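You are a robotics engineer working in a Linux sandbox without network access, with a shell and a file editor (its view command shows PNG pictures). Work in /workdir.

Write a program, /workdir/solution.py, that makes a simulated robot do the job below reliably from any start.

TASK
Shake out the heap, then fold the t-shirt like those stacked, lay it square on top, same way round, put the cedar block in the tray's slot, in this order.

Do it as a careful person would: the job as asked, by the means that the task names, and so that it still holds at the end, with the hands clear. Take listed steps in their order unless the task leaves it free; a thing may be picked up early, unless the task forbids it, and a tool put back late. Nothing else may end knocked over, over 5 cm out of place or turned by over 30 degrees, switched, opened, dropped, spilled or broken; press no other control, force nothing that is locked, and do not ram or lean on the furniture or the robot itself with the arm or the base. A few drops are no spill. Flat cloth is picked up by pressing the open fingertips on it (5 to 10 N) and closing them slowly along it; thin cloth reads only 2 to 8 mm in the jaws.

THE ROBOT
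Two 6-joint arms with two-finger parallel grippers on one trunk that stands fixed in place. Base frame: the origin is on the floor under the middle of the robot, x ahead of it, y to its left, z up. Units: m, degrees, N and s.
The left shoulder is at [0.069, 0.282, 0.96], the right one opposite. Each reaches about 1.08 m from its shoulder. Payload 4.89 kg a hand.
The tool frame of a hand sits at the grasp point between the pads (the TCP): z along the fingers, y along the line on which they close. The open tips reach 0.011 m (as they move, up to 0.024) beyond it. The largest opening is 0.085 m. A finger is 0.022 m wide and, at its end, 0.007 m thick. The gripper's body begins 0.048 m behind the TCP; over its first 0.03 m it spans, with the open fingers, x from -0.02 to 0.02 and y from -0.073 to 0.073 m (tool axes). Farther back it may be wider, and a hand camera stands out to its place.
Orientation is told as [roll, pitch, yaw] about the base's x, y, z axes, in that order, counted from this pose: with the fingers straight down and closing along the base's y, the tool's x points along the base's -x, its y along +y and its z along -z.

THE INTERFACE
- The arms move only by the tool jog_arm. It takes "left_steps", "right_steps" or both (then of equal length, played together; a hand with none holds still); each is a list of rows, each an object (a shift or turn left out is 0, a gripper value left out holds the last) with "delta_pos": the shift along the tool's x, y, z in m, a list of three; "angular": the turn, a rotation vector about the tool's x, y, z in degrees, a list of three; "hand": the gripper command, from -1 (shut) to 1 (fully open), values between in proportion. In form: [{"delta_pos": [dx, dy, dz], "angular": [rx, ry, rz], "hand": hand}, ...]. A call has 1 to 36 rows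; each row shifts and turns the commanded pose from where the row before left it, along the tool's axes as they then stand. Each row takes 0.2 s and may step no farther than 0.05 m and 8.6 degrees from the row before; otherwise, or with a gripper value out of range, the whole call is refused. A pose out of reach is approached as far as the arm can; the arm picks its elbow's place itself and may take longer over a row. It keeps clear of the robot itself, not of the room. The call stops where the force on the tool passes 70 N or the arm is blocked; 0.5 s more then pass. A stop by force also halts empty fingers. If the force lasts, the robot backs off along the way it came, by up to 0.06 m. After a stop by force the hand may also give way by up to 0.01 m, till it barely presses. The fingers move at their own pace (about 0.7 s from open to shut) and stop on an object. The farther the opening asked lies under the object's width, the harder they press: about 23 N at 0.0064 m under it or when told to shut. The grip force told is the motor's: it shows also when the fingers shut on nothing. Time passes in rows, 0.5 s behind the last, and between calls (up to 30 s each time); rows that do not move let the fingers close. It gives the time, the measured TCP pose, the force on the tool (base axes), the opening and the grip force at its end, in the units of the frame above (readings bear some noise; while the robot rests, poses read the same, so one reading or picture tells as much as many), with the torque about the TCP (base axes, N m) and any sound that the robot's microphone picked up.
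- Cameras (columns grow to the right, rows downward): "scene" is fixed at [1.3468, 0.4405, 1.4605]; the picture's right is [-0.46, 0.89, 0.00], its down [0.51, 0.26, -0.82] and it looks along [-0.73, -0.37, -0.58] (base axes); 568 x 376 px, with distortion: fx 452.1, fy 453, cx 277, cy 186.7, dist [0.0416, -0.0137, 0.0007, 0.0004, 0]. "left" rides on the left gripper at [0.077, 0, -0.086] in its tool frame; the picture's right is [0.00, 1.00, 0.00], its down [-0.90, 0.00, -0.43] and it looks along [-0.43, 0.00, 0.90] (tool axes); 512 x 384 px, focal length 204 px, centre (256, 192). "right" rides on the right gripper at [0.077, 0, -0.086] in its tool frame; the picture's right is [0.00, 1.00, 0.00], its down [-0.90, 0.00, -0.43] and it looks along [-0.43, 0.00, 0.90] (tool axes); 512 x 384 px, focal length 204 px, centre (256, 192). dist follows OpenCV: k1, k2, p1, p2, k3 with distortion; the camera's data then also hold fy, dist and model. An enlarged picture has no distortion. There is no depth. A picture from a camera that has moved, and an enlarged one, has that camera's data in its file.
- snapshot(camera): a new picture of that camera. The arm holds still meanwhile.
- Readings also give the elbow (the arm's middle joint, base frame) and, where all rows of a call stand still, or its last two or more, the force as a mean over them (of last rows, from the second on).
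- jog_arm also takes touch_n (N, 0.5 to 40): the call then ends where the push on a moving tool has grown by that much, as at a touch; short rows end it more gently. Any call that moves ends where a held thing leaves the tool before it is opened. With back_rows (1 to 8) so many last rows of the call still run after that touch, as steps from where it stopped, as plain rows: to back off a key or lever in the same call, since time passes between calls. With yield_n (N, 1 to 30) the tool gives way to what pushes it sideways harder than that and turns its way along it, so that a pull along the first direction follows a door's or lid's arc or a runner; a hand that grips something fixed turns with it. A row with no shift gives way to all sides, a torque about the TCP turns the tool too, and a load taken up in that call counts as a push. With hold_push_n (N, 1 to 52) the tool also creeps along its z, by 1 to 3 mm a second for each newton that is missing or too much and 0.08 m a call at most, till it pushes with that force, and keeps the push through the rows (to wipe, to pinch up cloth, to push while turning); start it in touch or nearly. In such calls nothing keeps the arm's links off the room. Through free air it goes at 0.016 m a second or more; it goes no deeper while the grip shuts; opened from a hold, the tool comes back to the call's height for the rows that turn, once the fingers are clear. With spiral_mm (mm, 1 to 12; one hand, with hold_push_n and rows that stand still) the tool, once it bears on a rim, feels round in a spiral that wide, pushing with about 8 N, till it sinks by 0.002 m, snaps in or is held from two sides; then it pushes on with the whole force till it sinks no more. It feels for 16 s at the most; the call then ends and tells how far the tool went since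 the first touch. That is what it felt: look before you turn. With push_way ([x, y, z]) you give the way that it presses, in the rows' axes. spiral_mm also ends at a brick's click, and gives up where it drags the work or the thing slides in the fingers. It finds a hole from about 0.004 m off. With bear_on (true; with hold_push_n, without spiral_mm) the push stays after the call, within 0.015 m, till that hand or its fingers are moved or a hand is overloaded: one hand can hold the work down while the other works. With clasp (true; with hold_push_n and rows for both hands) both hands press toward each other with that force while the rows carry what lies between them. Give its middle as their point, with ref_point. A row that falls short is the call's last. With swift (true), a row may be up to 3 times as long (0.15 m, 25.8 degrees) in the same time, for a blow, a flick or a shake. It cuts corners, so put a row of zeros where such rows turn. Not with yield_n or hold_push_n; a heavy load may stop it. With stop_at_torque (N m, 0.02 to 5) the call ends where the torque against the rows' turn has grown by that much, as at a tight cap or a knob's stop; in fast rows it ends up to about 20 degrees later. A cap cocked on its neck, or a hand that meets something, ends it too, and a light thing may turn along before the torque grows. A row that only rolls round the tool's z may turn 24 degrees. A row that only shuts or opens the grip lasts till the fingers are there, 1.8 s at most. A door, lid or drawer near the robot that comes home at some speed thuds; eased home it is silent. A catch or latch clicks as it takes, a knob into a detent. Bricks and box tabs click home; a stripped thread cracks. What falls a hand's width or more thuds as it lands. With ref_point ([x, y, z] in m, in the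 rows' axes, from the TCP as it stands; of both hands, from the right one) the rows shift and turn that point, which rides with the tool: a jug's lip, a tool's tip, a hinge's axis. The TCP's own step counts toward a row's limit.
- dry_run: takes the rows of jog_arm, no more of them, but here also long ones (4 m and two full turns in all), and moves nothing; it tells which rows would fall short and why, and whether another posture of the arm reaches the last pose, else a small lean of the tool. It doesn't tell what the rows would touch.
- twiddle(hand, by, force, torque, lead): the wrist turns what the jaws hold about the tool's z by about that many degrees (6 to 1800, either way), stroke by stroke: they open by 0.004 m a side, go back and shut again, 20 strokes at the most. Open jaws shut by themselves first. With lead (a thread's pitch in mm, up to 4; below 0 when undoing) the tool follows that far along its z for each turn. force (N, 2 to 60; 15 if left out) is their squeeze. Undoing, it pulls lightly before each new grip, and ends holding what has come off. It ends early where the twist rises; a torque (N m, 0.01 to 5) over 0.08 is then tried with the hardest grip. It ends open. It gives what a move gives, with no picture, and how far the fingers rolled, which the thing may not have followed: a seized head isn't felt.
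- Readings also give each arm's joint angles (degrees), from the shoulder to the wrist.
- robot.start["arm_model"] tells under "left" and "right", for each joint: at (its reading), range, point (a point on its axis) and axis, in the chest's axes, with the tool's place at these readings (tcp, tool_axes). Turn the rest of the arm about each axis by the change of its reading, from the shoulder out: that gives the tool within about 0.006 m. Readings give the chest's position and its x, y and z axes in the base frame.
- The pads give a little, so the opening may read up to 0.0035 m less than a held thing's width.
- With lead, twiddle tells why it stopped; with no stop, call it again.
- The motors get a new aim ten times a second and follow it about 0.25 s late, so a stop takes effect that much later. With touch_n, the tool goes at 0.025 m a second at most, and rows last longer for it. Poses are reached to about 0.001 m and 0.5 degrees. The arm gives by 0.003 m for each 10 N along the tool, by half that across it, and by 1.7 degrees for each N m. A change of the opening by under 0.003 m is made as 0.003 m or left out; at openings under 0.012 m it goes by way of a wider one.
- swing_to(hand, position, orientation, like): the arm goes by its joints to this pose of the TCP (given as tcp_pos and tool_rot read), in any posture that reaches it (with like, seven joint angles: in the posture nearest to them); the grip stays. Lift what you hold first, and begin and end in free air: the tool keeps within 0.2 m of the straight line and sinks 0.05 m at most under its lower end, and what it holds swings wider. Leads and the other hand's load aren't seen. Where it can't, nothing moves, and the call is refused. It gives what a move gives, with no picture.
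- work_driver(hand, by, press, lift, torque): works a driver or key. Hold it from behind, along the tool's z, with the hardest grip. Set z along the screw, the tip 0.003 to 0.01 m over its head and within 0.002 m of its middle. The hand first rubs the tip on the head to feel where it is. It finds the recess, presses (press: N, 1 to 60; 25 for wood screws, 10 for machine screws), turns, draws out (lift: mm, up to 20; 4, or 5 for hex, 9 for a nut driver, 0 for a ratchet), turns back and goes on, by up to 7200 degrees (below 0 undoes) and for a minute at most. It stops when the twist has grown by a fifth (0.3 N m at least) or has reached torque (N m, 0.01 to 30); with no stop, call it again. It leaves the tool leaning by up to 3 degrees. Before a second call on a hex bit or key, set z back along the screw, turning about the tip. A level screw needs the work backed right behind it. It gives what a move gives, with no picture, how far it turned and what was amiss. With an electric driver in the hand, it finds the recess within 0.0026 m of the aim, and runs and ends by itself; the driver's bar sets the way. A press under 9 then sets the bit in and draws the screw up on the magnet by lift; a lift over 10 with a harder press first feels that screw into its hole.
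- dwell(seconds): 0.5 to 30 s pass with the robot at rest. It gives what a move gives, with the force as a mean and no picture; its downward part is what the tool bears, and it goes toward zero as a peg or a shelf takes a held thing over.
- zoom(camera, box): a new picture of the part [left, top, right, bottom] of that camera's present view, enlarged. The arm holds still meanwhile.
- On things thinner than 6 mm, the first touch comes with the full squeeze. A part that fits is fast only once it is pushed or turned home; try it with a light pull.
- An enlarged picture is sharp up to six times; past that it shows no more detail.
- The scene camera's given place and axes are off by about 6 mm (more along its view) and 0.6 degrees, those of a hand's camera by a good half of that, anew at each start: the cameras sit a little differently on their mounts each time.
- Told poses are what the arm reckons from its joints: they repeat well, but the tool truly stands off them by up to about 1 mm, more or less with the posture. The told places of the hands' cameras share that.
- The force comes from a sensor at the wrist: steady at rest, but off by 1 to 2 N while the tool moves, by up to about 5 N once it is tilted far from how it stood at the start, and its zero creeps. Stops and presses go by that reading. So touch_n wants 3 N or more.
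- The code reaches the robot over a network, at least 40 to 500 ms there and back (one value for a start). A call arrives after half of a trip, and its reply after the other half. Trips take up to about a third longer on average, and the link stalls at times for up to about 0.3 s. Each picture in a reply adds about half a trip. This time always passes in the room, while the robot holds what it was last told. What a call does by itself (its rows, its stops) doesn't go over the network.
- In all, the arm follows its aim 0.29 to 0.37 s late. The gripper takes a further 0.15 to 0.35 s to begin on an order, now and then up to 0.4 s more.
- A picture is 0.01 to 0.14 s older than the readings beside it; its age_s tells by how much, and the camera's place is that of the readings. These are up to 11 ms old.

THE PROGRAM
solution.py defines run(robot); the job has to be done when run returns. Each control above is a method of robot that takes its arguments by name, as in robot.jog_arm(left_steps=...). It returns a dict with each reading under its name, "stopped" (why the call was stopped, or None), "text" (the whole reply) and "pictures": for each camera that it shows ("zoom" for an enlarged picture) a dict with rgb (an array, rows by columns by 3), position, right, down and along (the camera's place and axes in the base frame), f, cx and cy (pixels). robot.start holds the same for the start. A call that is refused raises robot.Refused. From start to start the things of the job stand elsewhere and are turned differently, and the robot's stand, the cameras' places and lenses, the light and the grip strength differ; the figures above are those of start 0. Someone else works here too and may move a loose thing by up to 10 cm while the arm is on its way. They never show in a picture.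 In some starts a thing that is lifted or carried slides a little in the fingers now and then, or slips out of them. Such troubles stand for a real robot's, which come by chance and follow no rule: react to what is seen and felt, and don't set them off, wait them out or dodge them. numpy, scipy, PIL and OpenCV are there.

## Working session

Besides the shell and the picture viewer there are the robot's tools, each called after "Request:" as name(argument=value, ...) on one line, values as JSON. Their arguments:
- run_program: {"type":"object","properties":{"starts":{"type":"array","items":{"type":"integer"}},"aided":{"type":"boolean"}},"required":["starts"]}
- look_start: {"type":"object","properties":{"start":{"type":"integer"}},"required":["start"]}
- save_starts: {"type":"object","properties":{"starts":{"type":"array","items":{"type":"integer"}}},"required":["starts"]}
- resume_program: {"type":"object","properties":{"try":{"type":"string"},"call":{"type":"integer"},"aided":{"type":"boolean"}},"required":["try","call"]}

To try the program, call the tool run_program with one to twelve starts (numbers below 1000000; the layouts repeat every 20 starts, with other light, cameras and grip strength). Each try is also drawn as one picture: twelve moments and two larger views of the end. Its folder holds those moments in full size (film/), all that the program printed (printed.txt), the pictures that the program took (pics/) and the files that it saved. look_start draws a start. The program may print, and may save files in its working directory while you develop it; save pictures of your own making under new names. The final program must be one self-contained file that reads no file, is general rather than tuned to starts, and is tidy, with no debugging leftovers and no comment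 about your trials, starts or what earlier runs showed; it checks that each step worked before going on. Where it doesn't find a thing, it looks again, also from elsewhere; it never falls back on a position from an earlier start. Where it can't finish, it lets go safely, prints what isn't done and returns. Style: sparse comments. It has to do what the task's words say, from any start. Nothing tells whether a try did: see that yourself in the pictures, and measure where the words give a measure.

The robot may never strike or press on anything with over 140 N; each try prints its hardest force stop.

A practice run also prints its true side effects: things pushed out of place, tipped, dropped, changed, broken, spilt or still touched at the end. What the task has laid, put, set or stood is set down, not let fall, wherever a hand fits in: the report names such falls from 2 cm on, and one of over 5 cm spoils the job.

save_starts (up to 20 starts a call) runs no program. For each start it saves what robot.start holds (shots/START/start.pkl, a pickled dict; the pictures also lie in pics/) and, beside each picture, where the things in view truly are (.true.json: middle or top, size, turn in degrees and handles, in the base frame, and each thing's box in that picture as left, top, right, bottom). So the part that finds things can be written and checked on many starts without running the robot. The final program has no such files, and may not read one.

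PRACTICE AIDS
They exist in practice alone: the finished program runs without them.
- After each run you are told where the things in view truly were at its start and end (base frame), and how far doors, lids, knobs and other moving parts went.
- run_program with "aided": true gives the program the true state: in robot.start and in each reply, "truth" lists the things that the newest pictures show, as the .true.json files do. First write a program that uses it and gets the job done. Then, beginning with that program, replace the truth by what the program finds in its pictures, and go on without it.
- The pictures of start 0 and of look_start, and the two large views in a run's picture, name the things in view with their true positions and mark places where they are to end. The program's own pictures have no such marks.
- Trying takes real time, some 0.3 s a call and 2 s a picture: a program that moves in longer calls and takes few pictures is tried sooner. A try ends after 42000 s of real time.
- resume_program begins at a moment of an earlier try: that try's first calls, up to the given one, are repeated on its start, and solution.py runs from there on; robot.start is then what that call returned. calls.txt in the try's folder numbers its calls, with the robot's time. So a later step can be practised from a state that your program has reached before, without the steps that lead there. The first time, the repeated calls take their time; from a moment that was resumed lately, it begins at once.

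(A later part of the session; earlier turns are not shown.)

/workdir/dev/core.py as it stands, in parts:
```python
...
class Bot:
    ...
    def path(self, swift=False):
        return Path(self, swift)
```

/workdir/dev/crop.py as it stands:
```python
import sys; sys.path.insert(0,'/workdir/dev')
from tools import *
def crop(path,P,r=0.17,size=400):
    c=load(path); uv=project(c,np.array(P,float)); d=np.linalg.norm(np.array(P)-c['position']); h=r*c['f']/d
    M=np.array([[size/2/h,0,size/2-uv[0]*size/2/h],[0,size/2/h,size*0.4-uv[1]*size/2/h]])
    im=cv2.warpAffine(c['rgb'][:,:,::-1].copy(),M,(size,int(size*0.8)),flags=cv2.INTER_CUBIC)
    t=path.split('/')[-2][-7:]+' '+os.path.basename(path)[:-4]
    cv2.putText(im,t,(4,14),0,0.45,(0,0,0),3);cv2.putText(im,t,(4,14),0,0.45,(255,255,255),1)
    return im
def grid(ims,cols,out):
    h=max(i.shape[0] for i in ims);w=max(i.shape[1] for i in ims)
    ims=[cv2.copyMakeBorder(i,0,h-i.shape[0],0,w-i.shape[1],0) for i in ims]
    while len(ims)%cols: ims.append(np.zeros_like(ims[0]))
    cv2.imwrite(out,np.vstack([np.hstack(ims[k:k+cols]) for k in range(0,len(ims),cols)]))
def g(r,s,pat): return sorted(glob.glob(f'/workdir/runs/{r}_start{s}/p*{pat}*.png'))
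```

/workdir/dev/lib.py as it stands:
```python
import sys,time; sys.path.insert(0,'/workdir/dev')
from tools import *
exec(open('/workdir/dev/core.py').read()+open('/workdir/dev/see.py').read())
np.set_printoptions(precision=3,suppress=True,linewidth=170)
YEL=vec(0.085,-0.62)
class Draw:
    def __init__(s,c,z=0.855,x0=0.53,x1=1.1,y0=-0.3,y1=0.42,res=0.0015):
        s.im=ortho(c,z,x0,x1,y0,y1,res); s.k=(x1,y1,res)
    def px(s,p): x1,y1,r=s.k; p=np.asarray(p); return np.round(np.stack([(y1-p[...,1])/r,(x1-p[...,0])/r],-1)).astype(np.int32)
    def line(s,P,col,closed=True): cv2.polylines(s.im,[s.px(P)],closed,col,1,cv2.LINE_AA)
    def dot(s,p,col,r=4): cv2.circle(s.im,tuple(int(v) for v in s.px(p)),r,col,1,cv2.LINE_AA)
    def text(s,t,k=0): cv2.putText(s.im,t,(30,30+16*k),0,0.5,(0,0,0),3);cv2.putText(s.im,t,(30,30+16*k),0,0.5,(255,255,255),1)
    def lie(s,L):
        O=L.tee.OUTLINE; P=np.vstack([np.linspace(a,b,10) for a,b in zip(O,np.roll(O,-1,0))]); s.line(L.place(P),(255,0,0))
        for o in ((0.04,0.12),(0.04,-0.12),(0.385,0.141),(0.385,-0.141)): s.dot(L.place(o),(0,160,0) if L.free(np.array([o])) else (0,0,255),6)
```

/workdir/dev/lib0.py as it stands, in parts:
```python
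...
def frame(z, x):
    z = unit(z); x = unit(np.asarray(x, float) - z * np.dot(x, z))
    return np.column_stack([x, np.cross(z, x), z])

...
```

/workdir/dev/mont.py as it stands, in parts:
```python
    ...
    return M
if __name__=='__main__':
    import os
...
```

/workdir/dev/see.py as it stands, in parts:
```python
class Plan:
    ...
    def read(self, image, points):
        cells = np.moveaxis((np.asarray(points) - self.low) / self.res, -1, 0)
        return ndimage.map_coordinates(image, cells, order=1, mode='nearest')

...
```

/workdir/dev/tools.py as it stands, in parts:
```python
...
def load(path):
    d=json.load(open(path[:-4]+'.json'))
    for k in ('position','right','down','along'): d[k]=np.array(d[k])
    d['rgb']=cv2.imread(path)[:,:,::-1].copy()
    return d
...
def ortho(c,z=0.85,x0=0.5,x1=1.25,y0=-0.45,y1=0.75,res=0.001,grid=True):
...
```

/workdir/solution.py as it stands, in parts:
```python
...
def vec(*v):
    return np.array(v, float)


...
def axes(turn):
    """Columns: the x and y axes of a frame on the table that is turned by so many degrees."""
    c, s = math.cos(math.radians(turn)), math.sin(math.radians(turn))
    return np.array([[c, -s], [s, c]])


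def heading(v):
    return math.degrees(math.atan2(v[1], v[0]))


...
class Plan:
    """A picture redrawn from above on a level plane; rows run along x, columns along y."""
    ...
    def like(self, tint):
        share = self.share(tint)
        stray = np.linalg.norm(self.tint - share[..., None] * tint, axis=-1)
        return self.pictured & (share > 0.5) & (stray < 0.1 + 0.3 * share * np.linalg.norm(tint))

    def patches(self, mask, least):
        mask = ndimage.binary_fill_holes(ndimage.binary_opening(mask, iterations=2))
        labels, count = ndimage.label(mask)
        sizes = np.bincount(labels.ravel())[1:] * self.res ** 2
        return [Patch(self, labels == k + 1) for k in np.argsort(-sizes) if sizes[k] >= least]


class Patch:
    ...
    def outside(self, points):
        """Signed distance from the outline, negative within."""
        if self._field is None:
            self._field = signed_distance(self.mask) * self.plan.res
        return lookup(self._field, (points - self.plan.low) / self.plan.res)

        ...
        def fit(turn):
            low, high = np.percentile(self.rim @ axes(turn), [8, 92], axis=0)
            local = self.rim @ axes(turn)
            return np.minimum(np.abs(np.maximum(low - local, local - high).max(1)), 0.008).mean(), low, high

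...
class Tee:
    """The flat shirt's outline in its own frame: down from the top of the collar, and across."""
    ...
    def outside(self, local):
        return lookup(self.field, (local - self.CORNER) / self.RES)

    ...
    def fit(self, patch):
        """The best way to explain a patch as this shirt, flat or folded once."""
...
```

View /workdir/dev/a.png

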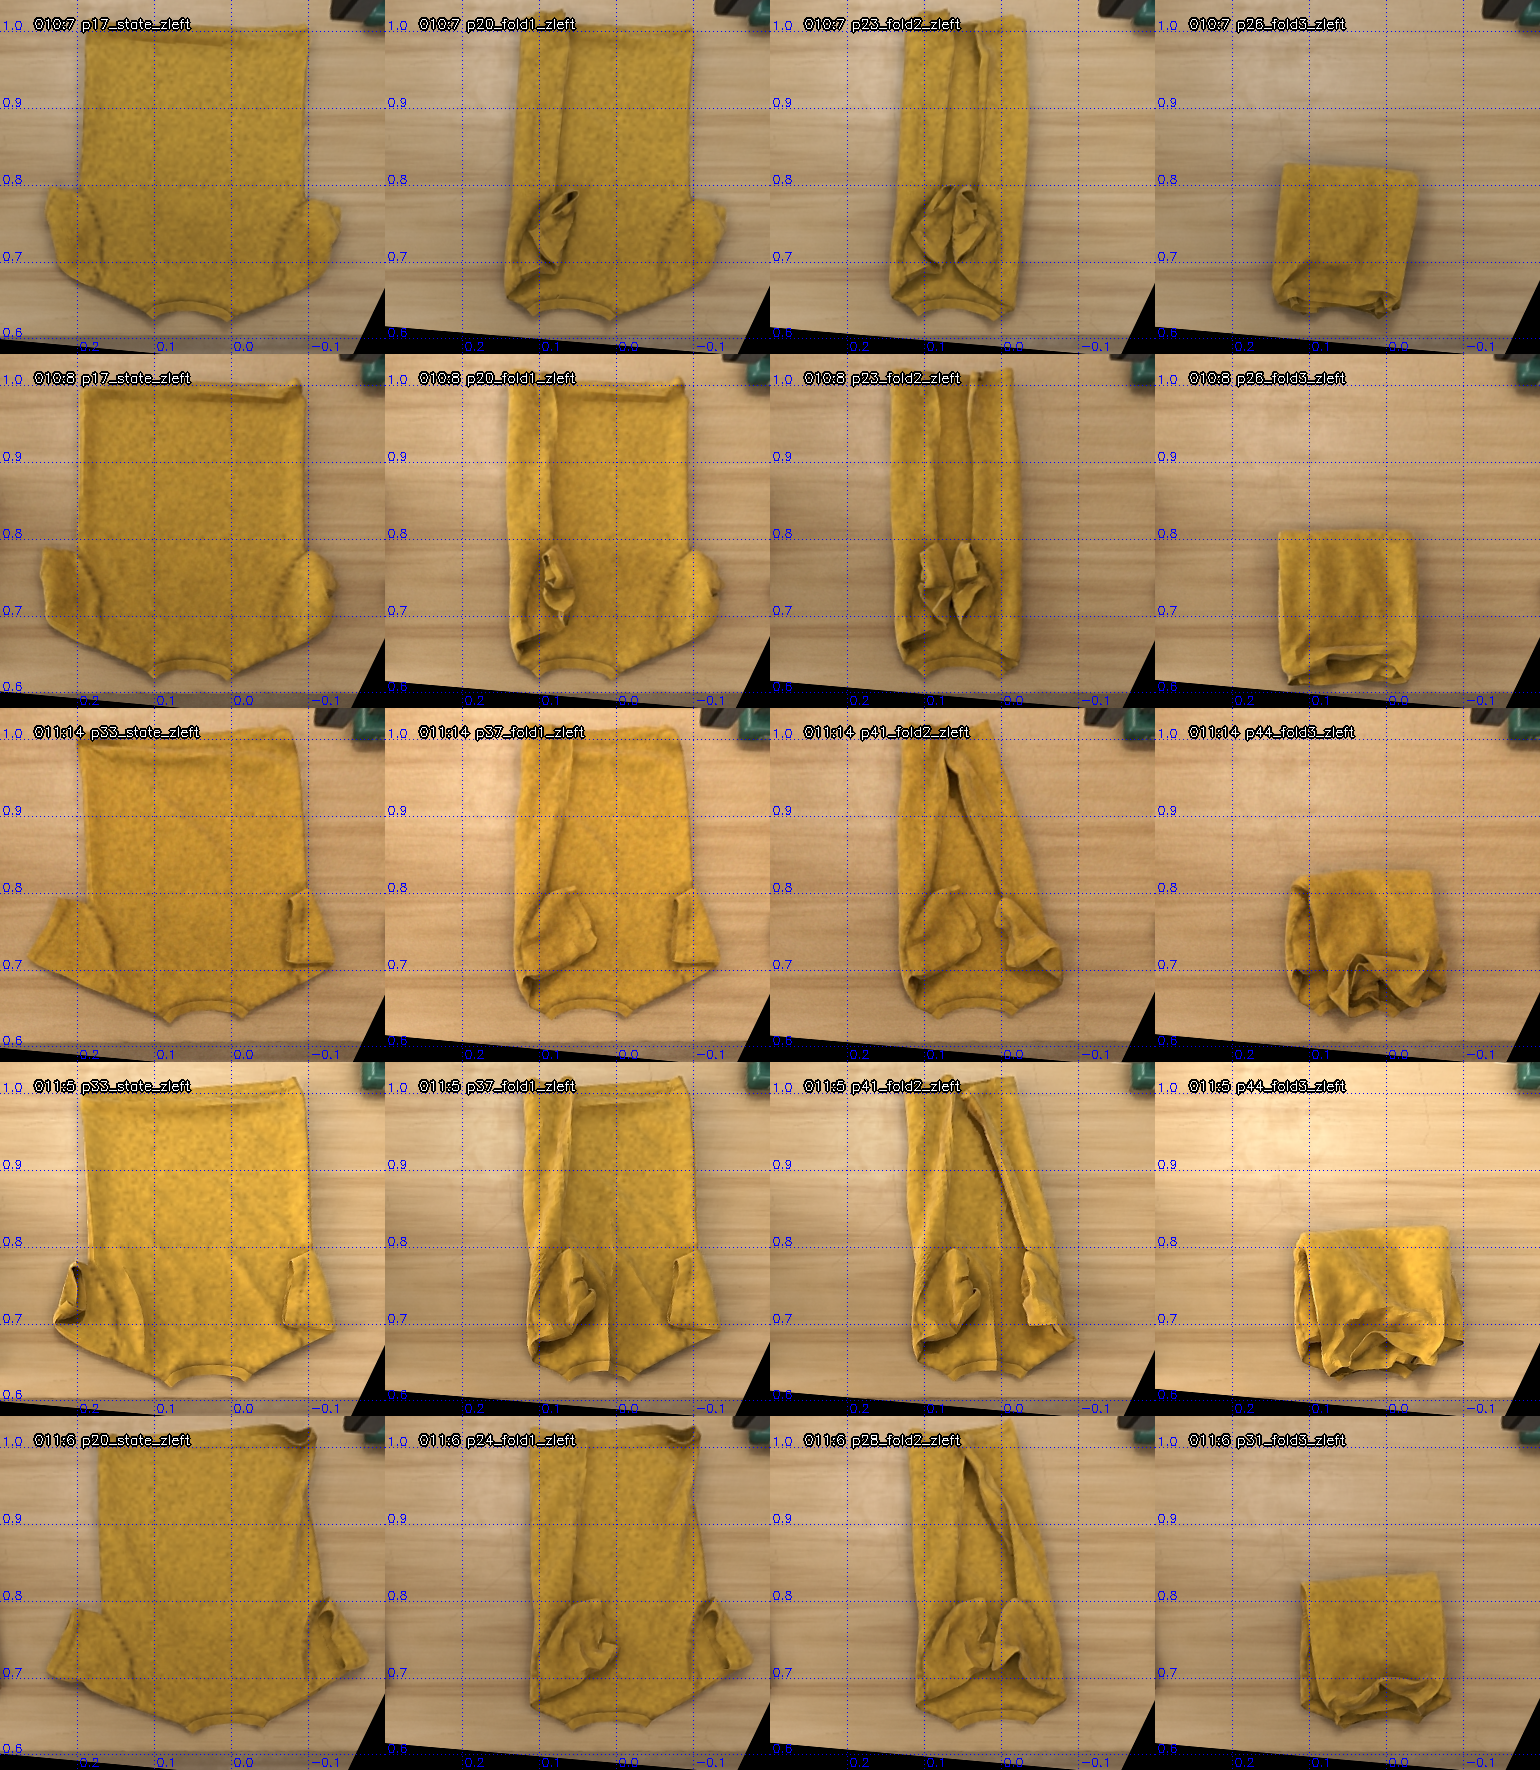

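```bash
cd /workdir/runs; for s in 011_start14 011_start5 010_start7; do echo "=== $s"; awk '/^STATE/{buf=""} {buf=buf"\n"$0} /^FOLD side|^FOLD2/{print buf; exit}' $s/log.txt | cut -c1-250 | sed 's/real=[0-9]*//; s/{.swift.: True}/S/' ; done; grep -n "^V = \|^VARIANTS" ../dev/job_010.py
```

```text
=== 011_start14

STATE misfit 8.272 area 0.108 flat True origin [0.629, 0.03] d [0.998, 0.066] front False sh True hem True off [0.003, 0.015, 0.001, 0.062] True
   #84 pic p34_look_left
#85 jog_arm n=9 t=190.7   S | l [0.962, 0.186, 0.882] [0, -25, 4] F[-0.2, 0.4, -0.6] g0.0315 | r [0.718, 0.241, 0.881] [0, -40, 4] F[0.7, 1.1, 0.2] g0.0320
#86 jog_arm n=9 t=193.1    | l [0.962, 0.171, 0.878] [0, -25, 4] F[0.0, 2.0, 4.4] g0.0021 | r [0.718, 0.225, 0.877] [0, -40, 4] F[0.3, 1.9, 2.4] g0.0023
     T [[1.003, 0.187, 0.862], [1.015, -0.078, 0.857], [0.704, -0.091, 0.864], [0.711, 0.23, 0.861]] [0.644, 0.03, 0.852] 0.91 0.872
#87 jog_arm n=9 t=196.7    | l [0.967, 0.079, 0.885] [0, -25, 4] F[0.0, 0.7, -0.7] g0.0021 | r [0.734, 0.034, 0.885] [52, -27, -27] F[0.5, 0.5, -2.0] g0.0023
     T [[1.006, 0.094, 0.875], [1.015, -0.078, 0.857], [0.704, -0.09, 0.864], [0.724, 0.051, 0.876]] [0.645, 0.031, 0.852] 0.71 0.883
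   #88 pic p35_over_scene
#89 jog_arm n=11 t=200.3   S | l [0.72, 0.119, 1.25] [0, -5, -5] F[-0.4, 0.2, -0.3] g0.0851 | r [0.599, -0.25, 1.18] [0, -10, 20] F[0.4, 0.5, 0.2] g0.0851
     T [[1.007, 0.062, 0.872], [1.014, -0.079, 0.857], [0.704, -0.09, 0.864], [0.725, 0.026, 0.866]] [0.646, 0.031, 0.852] 0.72 0.882
   #90 pic p36_look_left
   #91 pic p37_fold1_zleft
FOLD1 7.571 [0.629, 0.065] [0.999, -0.034]
   #92 pic p38_look_left
#93 jog_arm n=8 t=203.4   S | l [0.75, -0.106, 0.882] [0, -20, 4] F[-0.5, 0.7, 0.1] g0.0324 | r [0.989, -0.082, 0.881] [0, -35, 49] F[0.5, 0.4, -1.6] g0.0320
     T [[1.007, 0.062, 0.872], [1.014, -0.079, 0.857], [0.706, -0.091, 0.866], [0.725, 0.026, 0.866]] [0.646, 0.031, 0.852] 0.72 0.882
#94 jog_arm n=9 t=205.9    | l [0.75, -0.092, 0.88] [0, -20, 4] F[0.4, -1.8, 7.9] g0.0048 | r [0.977, -0.072, 0.877] [0, -35, 49] F[1.4, -0.5, 2.0] g0.0037
     T [[1.007, 0.062, 0.872], [0.991, -0.058, 0.856], [0.714, -0.072, 0.871], [0.726, 0.025, 0.866]] [0.646, 0.03, 0.852] 0.69 0.882
#95 jog_arm n=9 t=208.3    | l [0.744, -0.014, 0.892] [-47, -14, 19] F[-1.5, 0.7, -1.2] g0.0039 | r [0.97, 0.014, 0.884] [0, -35, 49] F[0.5, 0.3, -1.4] g0.0037
     T [[1.009, 0.067, 0.872], [0.984, 0.028, 0.863], [0.704, -0.022, 0.871], [0.726, 0.025, 0.866]] [0.647, 0.029, 0.852] 0.54 0.906
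   #96 pic p39_over_scene
#97 jog_arm n=12 t=212.4   S | l [0.72, 0.119, 1.25] [0, -5, -5] F[-0.2, 0.2, -0.3] g0.0851 | r [0.601, -0.249, 1.181] [0, -10, 20] F[0.3, 0.3, 0.3] g0.0851
     T [[1.009, 0.071, 0.871], [0.982, 0.066, 0.882], [0.698, -0.027, 0.863], [0.726, 0.024, 0.863]] [0.647, 0.029, 0.852] 0.53 0.902
   #98 pic p40_look_left
   #99 pic p41_fold2_zleft
FOLD side folds [0.375, 0.199] 0.821 9.375
=== 011_start5

STATE misfit 6.732 area 0.112 flat True origin [0.621, 0.027] d [0.998, 0.062] front False sh True hem True off [0.001, 0.003, 0.005, 0.066] True
   #82 pic p34_look_left
#83 jog_arm n=8 t=187.6   S | l [0.959, 0.184, 0.882] [0, -25, 3] F[0.3, -0.6, 0.2] g0.0324 | r [0.714, 0.208, 0.881] [0, -29, 4] F[0.9, -0.1, 0.1] g0.0316
     T [[1.002, 0.187, 0.852], [1.012, -0.079, 0.861], [0.693, -0.078, 0.861], [0.716, 0.215, 0.869]] [0.631, 0.032, 0.852] 0.91 0.876
#84 jog_arm n=9 t=191.2    | l [0.961, 0.169, 0.879] [0, -25, 4] F[0.7, 0.7, 4.4] g0.0024 | r [0.716, 0.193, 0.879] [0, -30, 4] F[0.3, 1.1, 7.5] g0.0048
     T [[0.999, 0.18, 0.852], [1.013, -0.078, 0.86], [0.693, -0.078, 0.861], [0.714, 0.195, 0.876]] [0.632, 0.033, 0.852] 0.88 0.876
#85 jog_arm n=9 t=194.0    | l [0.967, 0.077, 0.886] [0, -25, 4] F[0.7, -0.7, 0.2] g0.0024 | r [0.726, 0.062, 0.884] [49, -20, -19] F[2.2, 1.2, 0.1] g0.0044
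     T [[1.008, 0.085, 0.858], [1.013, -0.078, 0.861], [0.693, -0.077, 0.861], [0.724, 0.065, 0.884]] [0.634, 0.035, 0.853] 0.71 0.884
   #86 pic p35_over_scene
#87 jog_arm n=11 t=197.7   S | l [0.721, 0.12, 1.25] [0, -5, -5] F[0.5, 0.2, -0.5] g0.0848 | r [0.602, -0.25, 1.18] [0, -10, 20] F[0.8, 0.2, -1.1] g0.0852
     T [[1.003, 0.071, 0.869], [1.013, -0.08, 0.861], [0.693, -0.078, 0.861], [0.729, 0.03, 0.875]] [0.636, 0.02, 0.866] 0.68 0.881
   #88 pic p36_look_left
   #89 pic p37_fold1_zleft
FOLD1 5.853 [0.625, 0.03] [0.999, 0.034]
   #90 pic p38_look_left
#91 jog_arm n=8 t=202.4   S | l [0.738, -0.112, 0.883] [0, -20, 2] F[0.7, -0.4, 0.5] g0.0324 | r [0.986, -0.095, 0.88] [0, -35, 47] F[1.9, 0.9, -0.2] g0.0320
     T [[1.003, 0.071, 0.869], [1.013, -0.08, 0.86], [0.693, -0.078, 0.862], [0.729, 0.03, 0.875]] [0.636, 0.02, 0.866] 0.68 0.881
#92 jog_arm n=9 t=205.2    | l [0.738, -0.097, 0.88] [0, -20, 2] F[0.6, -1.5, 3.7] g0.0032 | r [0.974, -0.085, 0.878] [0, -35, 47] F[2.6, -1.2, 5.1] g0.0020
     T [[1.003, 0.071, 0.869], [0.998, -0.071, 0.861], [0.699, -0.077, 0.866], [0.729, 0.03, 0.875]] [0.636, 0.018, 0.864] 0.67 0.88
#93 jog_arm n=9 t=208.2    | l [0.739, -0.023, 0.894] [-47, -14, 16] F[0.2, 0.9, 0.4] g0.0028 | r [0.97, -0.002, 0.883] [0, -34, 47] F[1.7, 0.5, 0.4] g0.0020
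     T [[1.005, 0.074, 0.869], [0.994, 0.015, 0.864], [0.702, -0.044, 0.858], [0.73, 0.029, 0.874]] [0.637, 0.016, 0.862] 0.54 0.908
   #94 pic p39_over_scene
#95 jog_arm n=12 t=213.0   S | l [0.72, 0.122, 1.249] [0, -5, -5] F[0.7, 0.4, 0.2] g0.0852 | r [0.6, -0.249, 1.179] [0, -10, 20] F[0.5, 0.4, -0.5] g0.0852
     T [[1.004, 0.077, 0.869], [0.99, 0.044, 0.87], [0.702, -0.044, 0.855], [0.73, 0.03, 0.873]] [0.637, 0.016, 0.861] 0.55 0.902
   #96 pic p40_look_left
   #97 pic p41_fold2_zleft
FOLD side folds [0.385, 0.195] 0.883 7.536
=== 010_start7

STATE misfit 5.527 area 0.112 flat True origin [0.619, 0.056] d [0.999, -0.034] front False sh True hem True off [0.002, 0.003, 0.045]
#54 jog_arm n=8 t=124.3   S | l [0.972, 0.18, 0.884] [0, -25, -2] F[0.5, -0.7, -1.3] g0.0325 | r [0.736, 0.222, 0.886] [0, -30, -2] F[0.2, 0.2, -0.3] g0.0325
#55 jog_arm n=9 t=126.8    | l [0.971, 0.165, 0.879] [0, -26, -2] F[0.5, 1.0, 2.2] g0.0021 | r [0.736, 0.206, 0.879] [0, -30, -2] F[0.2, 1.3, 1.6] g0.0029
     T [[1.012, 0.169, 0.857], [1.001, -0.093, 0.852], [0.733, -0.107, 0.851], [0.736, 0.2, 0.85]] [0.635, 0.057, 0.853] 0.9 0.88
#56 jog_arm n=9 t=129.4    | l [0.968, 0.08, 0.888] [0, -26, -2] F[0.5, -0.2, -0.2] g0.0021 | r [0.728, 0.072, 0.887] [49, -20, -25] F[0.8, -0.2, -2.2] g0.0029
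     T [[1.003, 0.088, 0.878], [1.001, -0.093, 0.852], [0.733, -0.107, 0.851], [0.728, 0.105, 0.862]] [0.636, 0.059, 0.854] 0.73 0.899
   #57 pic p18_over_scene
#58 jog_arm n=11 t=133.1   S | l [0.721, 0.118, 1.251] [0, -5, -5] F[0.2, 0.2, -0.4] g0.0851 | r [0.601, -0.25, 1.181] [0, -10, 20] F[0.1, 0.4, -0.4] g0.0851
     T [[1.0, 0.073, 0.885], [1.001, -0.093, 0.852], [0.733, -0.107, 0.851], [0.728, 0.1, 0.865]] [0.636, 0.059, 0.854] 0.73 0.886
   #59 pic p19_look_left
   #60 pic p20_fold1_zleft
FOLD1 4.03 [0.623, 0.063] [0.998, -0.058]
#61 jog_arm n=8 t=136.3   S | l [0.721, -0.122, 0.882] [0, -20, -4] F[0.2, -0.5, -0.7] g0.0319 | r [0.972, -0.094, 0.881] [0, -35, 42] F[0.6, -0.3, -1.2] g0.0325
     T [[1.0, 0.073, 0.885], [1.001, -0.093, 0.852], [0.732, -0.107, 0.851], [0.728, 0.1, 0.865]] [0.636, 0.059, 0.853] 0.73 0.886
#62 jog_arm n=9 t=139.5    | l [0.722, -0.106, 0.88] [0, -20, -3] F[0.5, -1.2, 6.7] g0.0040 | r [0.962, -0.082, 0.877] [0, -35, 42] F[1.9, -1.4, 3.0] g0.0025
     T [[1.0, 0.073, 0.885], [0.981, -0.077, 0.859], [0.733, -0.105, 0.85], [0.728, 0.1, 0.864]] [0.636, 0.058, 0.853] 0.71 0.886
#63 jog_arm n=9 t=142.0    | l [0.735, 0.049, 0.893] [-47, -14, 11] F[0.5, -1.5, -1.9] g0.0036 | r [0.967, -0.005, 0.885] [0, -35, 42] F[0.3, -0.4, -0.7] g0.0025
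     T [[1.001, 0.073, 0.885], [0.987, 0.0, 0.868], [0.743, 0.018, 0.874], [0.728, 0.1, 0.864]] [0.637, 0.059, 0.852] 0.51 0.9
   #64 pic p21_over_scene
#65 jog_arm n=12 t=145.5   S | l [0.719, 0.12, 1.25] [0, -5, -5] F[0.3, 0.3, -0.2] g0.0851 | r [0.601, -0.251, 1.181] [0, -10, 20] F[0.6, 0.0, -0.1] g0.0851
     T [[1.001, 0.073, 0.885], [0.993, 0.027, 0.872], [0.74, 0.025, 0.874], [0.728, 0.104, 0.865]] [0.637, 0.059, 0.852] 0.51 0.889
   #66 pic p22_look_left
   #67 pic p23_fold2_zleft
FOLD2 [0.826, 0.051] [0.377, 0.165] -3.5
12:V = dict(taper=0.018, down=0.12, roll=35, speed=1.0)  # DEV
```

```bash
cd /workdir/dev; cat > v3.py <<'E'
from crop import *
import sys,re
ims=[]
for a in sys.argv[1:]:
    r,s=a.split(':')
    log=open(f'/workdir/runs/{r}_start{s}/log.txt').read().split('\n')
    tr=[l for l in log if l.startswith('TRAY')][-1]; t=[float(x) for x in re.findall(r'-?\d+\.\d+',tr)]
    P=(t[2],t[3],0.92)
    for pat in ('pilelaid','stacked_scene'):
        ims.append(crop(g(r,s,pat)[-1],P,0.2,400))
    fs=sorted(glob.glob(f'/workdir/runs/{r}_start{s}/p*.png')); k=[i for i,f in enumerate(fs) if 'stacked_z' in f][-1]
    im=ortho(load(fs[k-1]),0.925,P[0]-0.16,P[0]+0.16,P[1]-0.2,P[1]+0.2,0.001); ims.append(im)
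    ims.append(cv2.resize(cv2.imread(fs[k]),(427,320)))
grid(ims,4,'a.png')
E
python3 v3.py 010:7 011:10 011:14 011:5 011:6
```

```text
(no output)
```

View /workdir/dev/a.png

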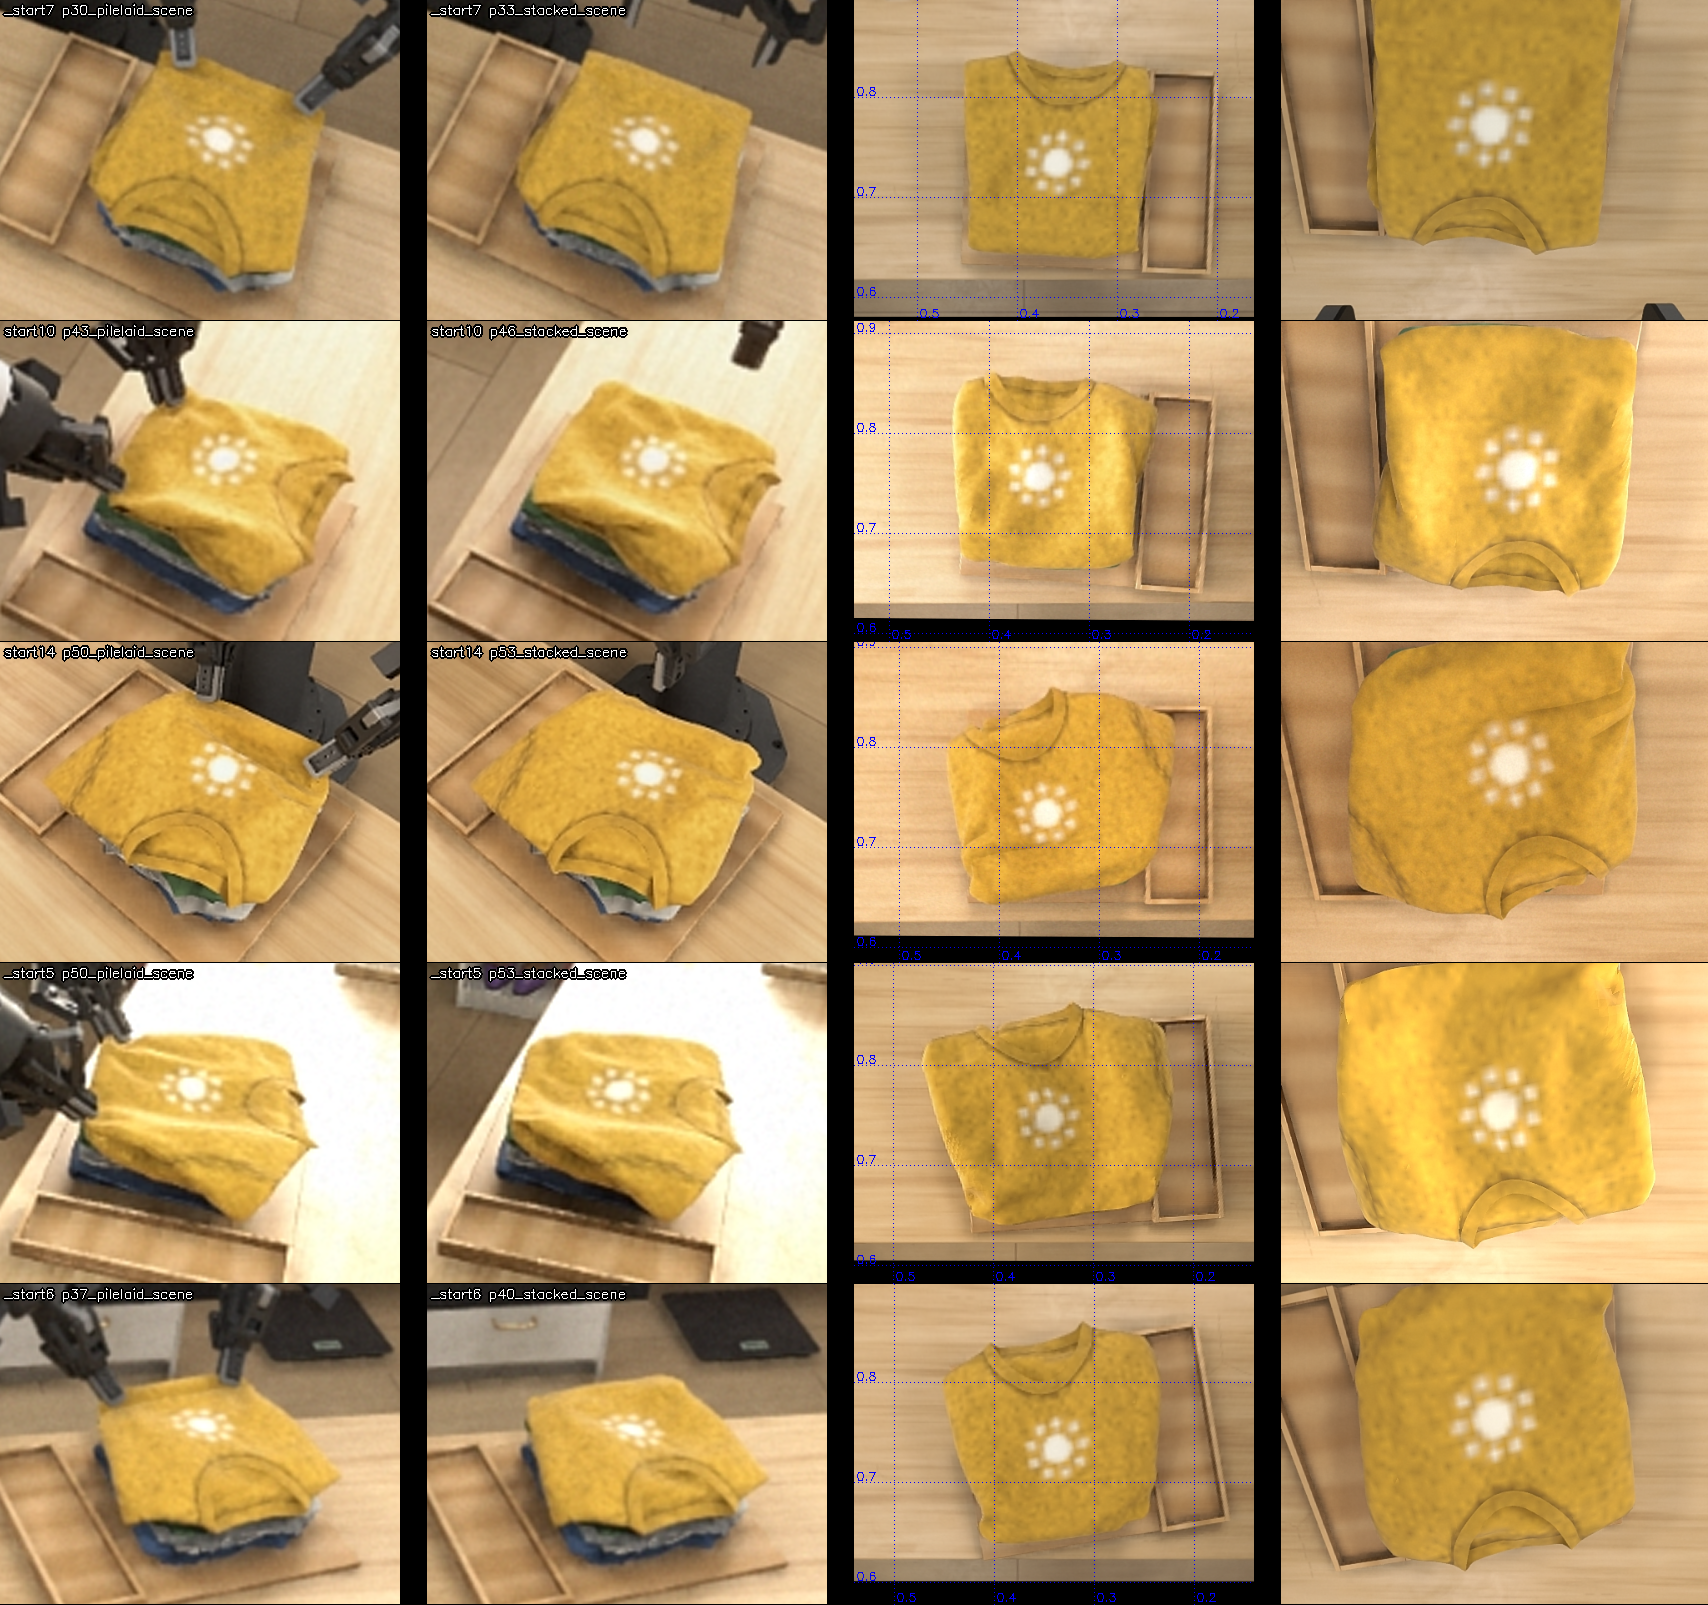

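```bash
cd /workdir/dev; cat > t15.py <<'E'
from lib import *
import re
from scipy import optimize
T=Tee()
BODY=np.array([(0.019,0.01),(0.015,0.028),(0.008,0.038),(0.008,0.062),(0.02,0.084),(0.032,0.105),(0.21,0.141),(0.25,0.141),(0.29,0.141),(0.33,0.141),(0.385,0.03),(0.385,0.07),(0.385,0.11)])
def refit(origin,turn,patch,sides):
    own=np.vstack([BODY*(1,s) for s in sides]+[BODY[:4]*(1,-sides[0])])
    best,spread=vec(*origin,turn),vec(0.008,0.008,2); rng=np.random.default_rng(0)
    for _ in range(12):
        tries=best+spread*rng.standard_normal((60,3))
        cost=[np.minimum(np.abs(patch.outside(t[:2]+own@axes(t[2]).T)),0.012).mean() for t in tries]
        best=tries[np.argsort(cost)[:8]].mean(0); spread=spread*0.78
    return best,min(cost)
def pat(f,tint,h=0.006):
    plan=Plan(load(f),0.85+h); return plan.patches(plan.like(tint),0.003)[0]
if __name__=='__main__':
  for a in sys.argv[1:]:
    r,s=a.split(':'); d=f'/workdir/runs/{r}_start{s}/'
    fs=sorted(glob.glob(d+'p*.png'))
    nums=[float(x) for x in re.findall(r'-?\d+\.\d+',[l for l in open(d+'log.txt') if l.startswith('survey')][0])]; tint=vec(*nums[2:4])
    k=[i for i,f in enumerate(fs) if 'fold1_z' in f][0]; k0=[i for i,f in enumerate(fs[:k]) if 'state_z' in f][-1]; k2=[i for i,f in enumerate(fs) if 'fold2_z' in f][0]
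    p0,p1,p2=(pat(fs[i-1],tint) for i in (k0,k,k2))
    L=T.fit(p0); b0,c0=refit(L.origin,heading(L.frame[:,0]),p0,(1,-1)); b1,c1=refit(b0[:2],b0[2],p1,(-1,))
    neck=[json.load(open(fs[i][:-4]+'.json'))['truth']['neck'] for i in (k0,k,k2)]
    print(a,'fit',L.origin,round(heading(L.frame[:,0]),1),'body',b0,'%.4f'%c0,'after1',b1,'%.4f'%c1,'neck',[n[:2] for n in neck])
    loc=(p2.points-b1[:2])@axes(b1[2])
    us=(0.04,0.06,0.09,0.12,0.16,0.2,0.28,0.35)
    print('     left ',vec(*[loc[np.abs(loc[:,0]-u)<0.005,1].max() for u in us]),' right',vec(*[-loc[np.abs(loc[:,0]-u)<0.005,1].min() for u in us]))
E
python3 t15.py 010:2 010:7 010:8 011:10 011:12 011:14 011:4 011:5 011:6; grep -n "^VARIANTS" -A2 ../runs/010_start7/solution.py; grep -h "'V'\|^V " ../runs/010_start*/log.txt; tail -5 ../runs/010_start7/solution.py
```

```text
010:2 fit [0.592 0.044] 0.9 body [ 0.593  0.049 -0.068] 0.0029 after1 [0.594 0.05  0.105] 0.0024 neck [[0.603, 0.036], [0.607, 0.04], [0.607, 0.04]]
     left  [0.086 0.084 0.082 0.08  0.078 0.078 0.073 0.071]  right [0.09  0.084 0.084 0.088 0.084 0.084 0.073 0.063]
010:7 fit [0.619 0.056] -1.9 body [ 0.621  0.059 -2.258] 0.0019 after1 [ 0.623  0.06  -2.951] 0.0020 neck [[0.633, 0.055], [0.636, 0.059], [0.637, 0.059]]
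     left  [0.086 0.087 0.087 0.084 0.083 0.083 0.082 0.08 ]  right [0.076 0.077 0.08  0.08  0.08  0.082 0.08  0.072]
010:8 fit [0.615 0.055] -0.7 body [ 0.616  0.056 -1.092] 0.0028 after1 [ 0.617  0.054 -1.205] 0.0019 neck [[0.632, 0.052], [0.633, 0.053], [0.635, 0.05]]
     left  [0.077 0.081 0.084 0.085 0.086 0.09  0.092 0.094]  right [0.077 0.077 0.078 0.077 0.077 0.076 0.072 0.063]
011:10 fit [0.631 0.033] 2.8 body [0.636 0.041 1.564] 0.0034 after1 [0.635 0.045 0.585] 0.0032 neck [[0.647, 0.036], [0.649, 0.036], [0.65, 0.034]]
     left  [0.068 0.068 0.072 0.071 0.069 0.069 0.066 0.071]  right [0.11  0.12  0.112 0.101 0.097 0.092 0.078 0.067]
011:12 fit [0.615 0.038] 1.9 body [0.618 0.04  1.731] 0.0026 after1 [0.622 0.034 1.637] 0.0036 neck [[0.636, 0.041], [0.644, 0.018], [0.646, 0.018]]
     left  [0.075 0.077 0.072 0.067 0.066 0.066 0.068 0.076]  right [0.099 0.098 0.095 0.091 0.087 0.083 0.068 0.048]
011:14 fit [0.629 0.03 ] 3.9 body [0.63  0.03  3.845] 0.0034 after1 [0.632 0.041 1.2  ] 0.0029 neck [[0.643, 0.028], [0.646, 0.031], [0.647, 0.029]]
     left  [0.078 0.084 0.087 0.087 0.086 0.087 0.085 0.078]  right [0.114 0.122 0.121 0.103 0.094 0.085 0.065 0.044]
011:4 fit [0.632 0.058] -1.0 body [ 0.632  0.059 -1.174] 0.0045 after1 [ 0.631  0.058 -0.263] 0.0028 neck [[0.641, 0.053], [0.646, 0.048], [0.649, 0.03]]
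     left  [0.082 0.1   0.096 0.088 0.078 0.08  0.085 0.089]  right [0.1   0.106 0.1   0.096 0.09  0.082 0.063 0.039]
011:5 fit [0.621 0.026] 3.7 body [0.621 0.031 2.759] 0.0028 after1 [0.625 0.031 1.794] 0.0030 neck [[0.631, 0.032], [0.636, 0.02], [0.637, 0.016]]
     left  [0.08  0.081 0.08  0.077 0.074 0.081 0.08  0.078]  right [0.118 0.127 0.114 0.113 0.108 0.103 0.086 0.07 ]
011:6 fit [0.632 0.01 ] 4.1 body [0.631 0.018 2.563] 0.0041 after1 [0.631 0.01  4.643] 0.0031 neck [[0.637, 0.008], [0.64, 0.011], [0.642, 0.009]]
     left  [0.097 0.095 0.093 0.089 0.083 0.086 0.082 0.08 ]  right [0.098 0.096 0.096 0.094 0.089 0.087 0.075 0.065]
    job.stack(turn)
    return  # DEV
    job.return_tray()
    job.place_block()
    job.retire()
```

```bash
cd /workdir/runs; awk '/^FOLD side/{p=1} p{print} /^TROUBLE/{if(p)exit}' 011_start12/log.txt | cut -c1-220; cd ../dev; python3 - <<'E'
from crop import *
ims=[]
for r,s in (('011',12),('011',4),('011',14),('011',5),('011',10)):
    for f in g(r,s,'state_z'):
        im=ortho(load(f),0.857,0.56,1.04,-0.24,0.34,0.0022); t=f'{s} '+os.path.basename(f)[:3]
        cv2.putText(im,t,(34,28),0,0.45,(0,0,0),3);cv2.putText(im,t,(34,28),0,0.45,(255,255,255),1); ims.append(im)
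grid(ims,7,'a.png')
E
```

```text
FOLD side folds [0.369, 0.168] 0.862 6.973
   #61 pic p28_look_left
#62 jog_arm n=8 t=128.1 real=45  {'swift': True} | l [0.987, 0.122, 0.884] [0, -35, -68] F[0.4, 0.6, 0.3] g0.0401 | r [0.989, -0.006, 0.881] [0, -40, 37] F[-0.7, 0.2, 0.0] g0.0395
     T [[0.999, 0.079, 0.882], [0.998, 0.047, 0.874], [0.745, 0.018, 0.882], [0.712, 0.082, 0.86]] [0.646, 0.018, 0.852] 0.46 0.886
#63 jog_arm n=9 t=131.2 real=86   | l [0.969, 0.115, 0.879] [0, -36, -68] F[1.9, 0.8, 3.3] g0.0044 | r [0.977, 0.009, 0.879] [0, -40, 37] F[1.1, -1.0, 5.2] g0.0000
     T [[0.999, 0.076, 0.88], [0.999, 0.047, 0.874], [0.745, 0.017, 0.88], [0.712, 0.082, 0.86]] [0.646, 0.017, 0.852] 0.46 0.884
#64 jog_arm n=5 t=134.2 real=68   | l [0.969, 0.114, 0.978] [0, -35, -68] F[0.9, 1.0, 0.0] g0.0405 | r [0.977, 0.01, 0.975] [0, -40, 37] F[-0.5, 0.0, -0.8] g0.0401
     T [[0.998, 0.082, 0.88], [0.997, 0.05, 0.874], [0.745, 0.017, 0.88], [0.711, 0.082, 0.86]] [0.646, 0.017, 0.852] 0.46 0.884
#65 jog_arm n=5 t=136.0 real=6  {'swift': True} | l [0.72, 0.12, 1.25] [0, -5, -5] F[0.0, 0.1, -0.3] g0.0851 | r [0.599, -0.248, 1.178] [0, -10, 20] F[0.7, 0.2, -0.4] g0.0851
   #66 pic p29_look_left
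#67 jog_arm n=8 t=138.5 real=16  {'swift': True} | l [0.972, 0.126, 0.881] [0, -30, -68] F[0.4, 0.6, 0.7] g0.0405 | r [0.981, 0.0, 0.88] [0, -40, 37] F[0.1, 0.5, 0.2] g0.0405
     T [[0.998, 0.081, 0.88], [0.996, 0.049, 0.873], [0.745, 0.017, 0.88], [0.711, 0.082, 0.86]] [0.646, 0.017, 0.852] 0.46 0.884
#68 jog_arm n=9 t=141.1 real=64   | l [0.954, 0.118, 0.879] [0, -30, -68] F[2.6, 1.3, 6.4] g0.0040 | r [0.971, 0.015, 0.879] [0, -40, 37] F[0.7, -2.5, 8.2] g0.0021
     T [[0.992, 0.082, 0.88], [0.993, 0.052, 0.875], [0.745, 0.016, 0.88], [0.711, 0.082, 0.86]] [0.646, 0.017, 0.852] 0.45 0.885
#69 jog_arm n=18 t=145.5 real=191   | l [0.676, 0.082, 0.9] [43, -21, -102] F[-0.6, 1.2, 1.0] g0.0040 | r [0.674, -0.024, 0.9] [-43, -21, 116] F[-0.7, 0.1, -0.2] g0.0008
     T [[0.666, 0.045, 0.859], [0.672, -0.016, 0.861], [0.743, 0.012, 0.875], [0.711, 0.081, 0.857]] [0.646, 0.017, 0.852] 0.26 0.909
TROUBLE the right hand has lost the cloth
```

View /workdir/dev/a.png

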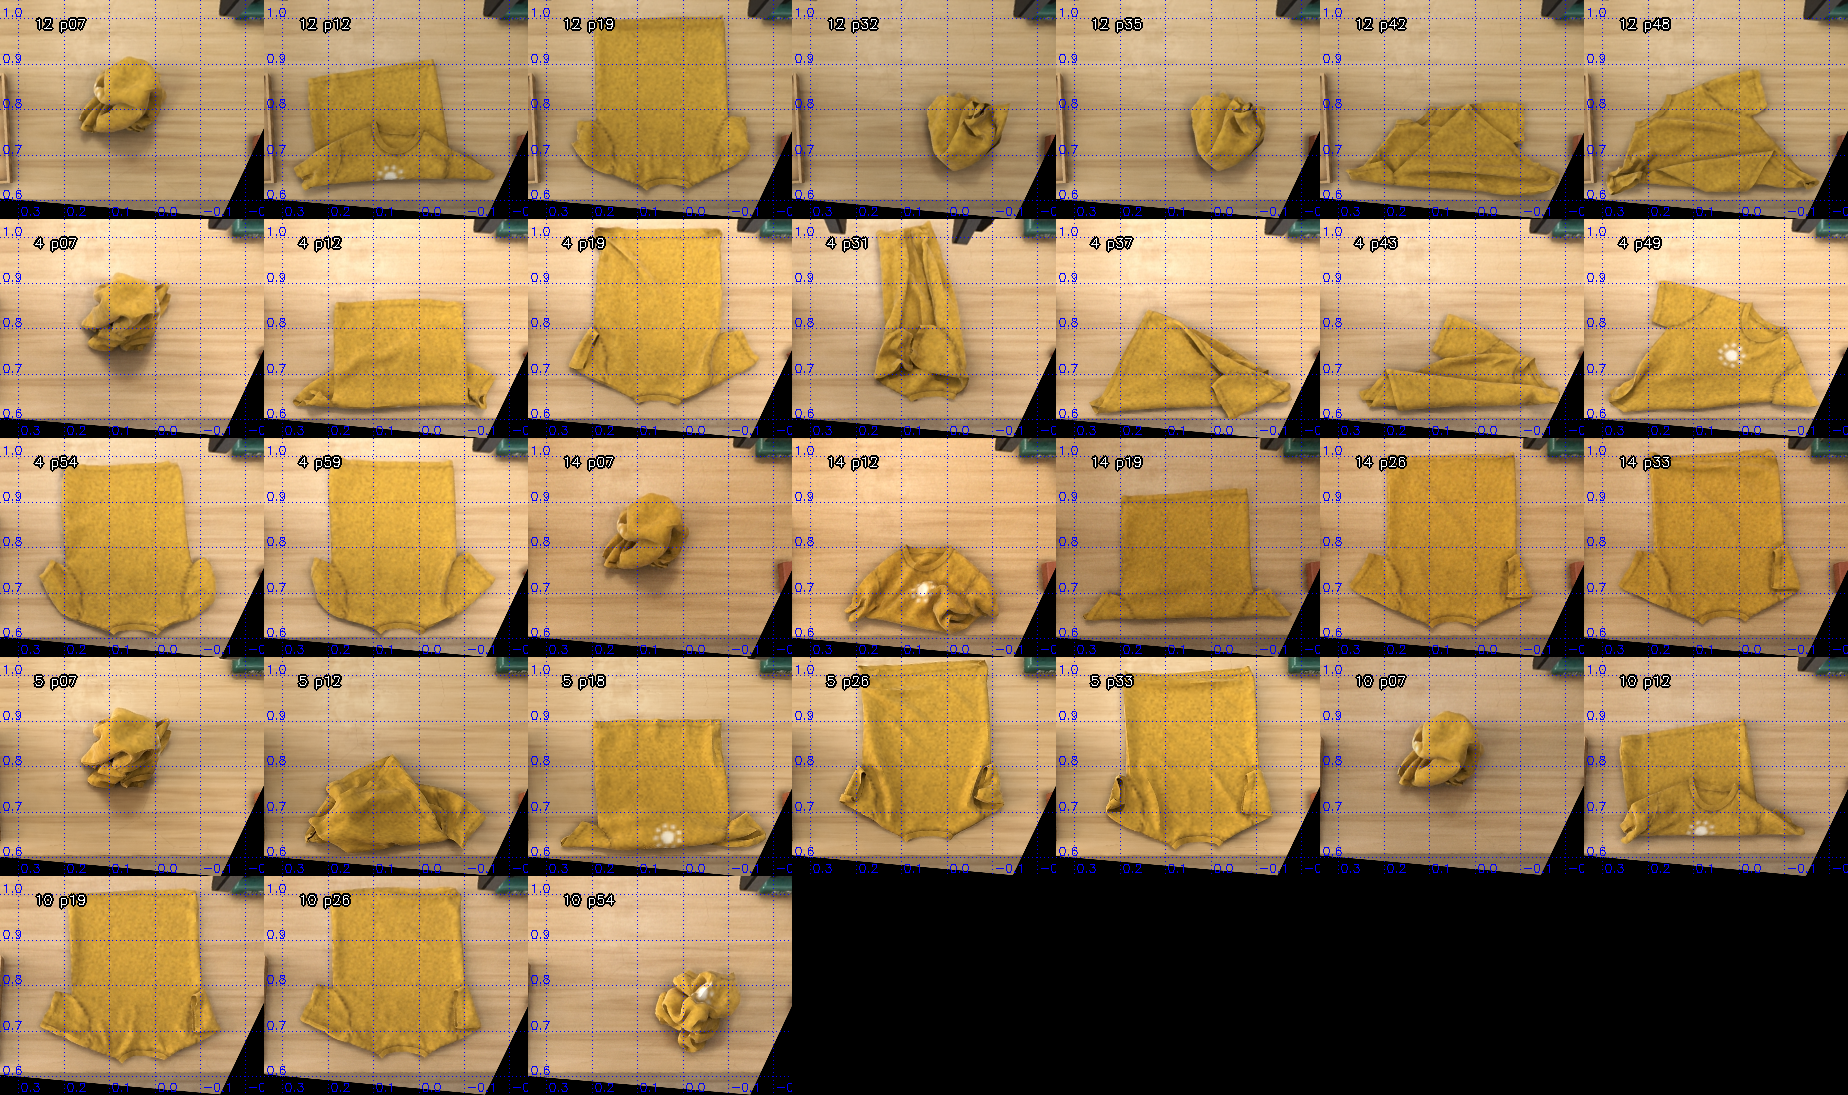

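```bash
cd /workdir/dev; python3 - <<'E'
import json,numpy as np
for n in range(20):
    T={}
    for c in ['scene','left','right']:
        for t in json.load(open(f'/workdir/shots/{n}/pics/000_{c}.true.json'))['things']: T[t['name']]=t
    b=T.get('cedar block'); s=T.get("tray's slot")
    if n==0: print(b,s)
    if not b or not s: print(n,'-'); continue
    tk=[k for k in b if 'turn' in k][0]
    a=np.radians(b[tk]); near=b['middle'][1]+abs(0.035*np.sin(a))+abs(0.016*np.cos(a))
    p=s.get('top') or s['middle']; t=np.radians(s[tk]+90); wall=p[1]-0.04+np.tan(t)*(0.73-p[0])
    print(n,'block',np.round(b['middle'][:2],3),b[tk],'near %.3f wall %.3f gap %.3f mid %.3f'%(near,wall,wall-near,(wall+near)/2))
E
```

```text
{'name': 'cedar block', 'centre': [0.726, -0.266, 0.86], 'size': [0.032, 0.07, 0.02], 'yaw': -108.0, 'tilt': 0, 'foot_top_z': [0.85, 0.87], 'box': [227, 224, 249, 256]} {'name': "tray's slot", 'top': [0.772, 0.398, 0.858], 'size': [0.068, 0.224], 'yaw': -94.0}Traceback (most recent call last):
  File "<stdin>", line 9, in <module>
IndexError: list index out of range
```

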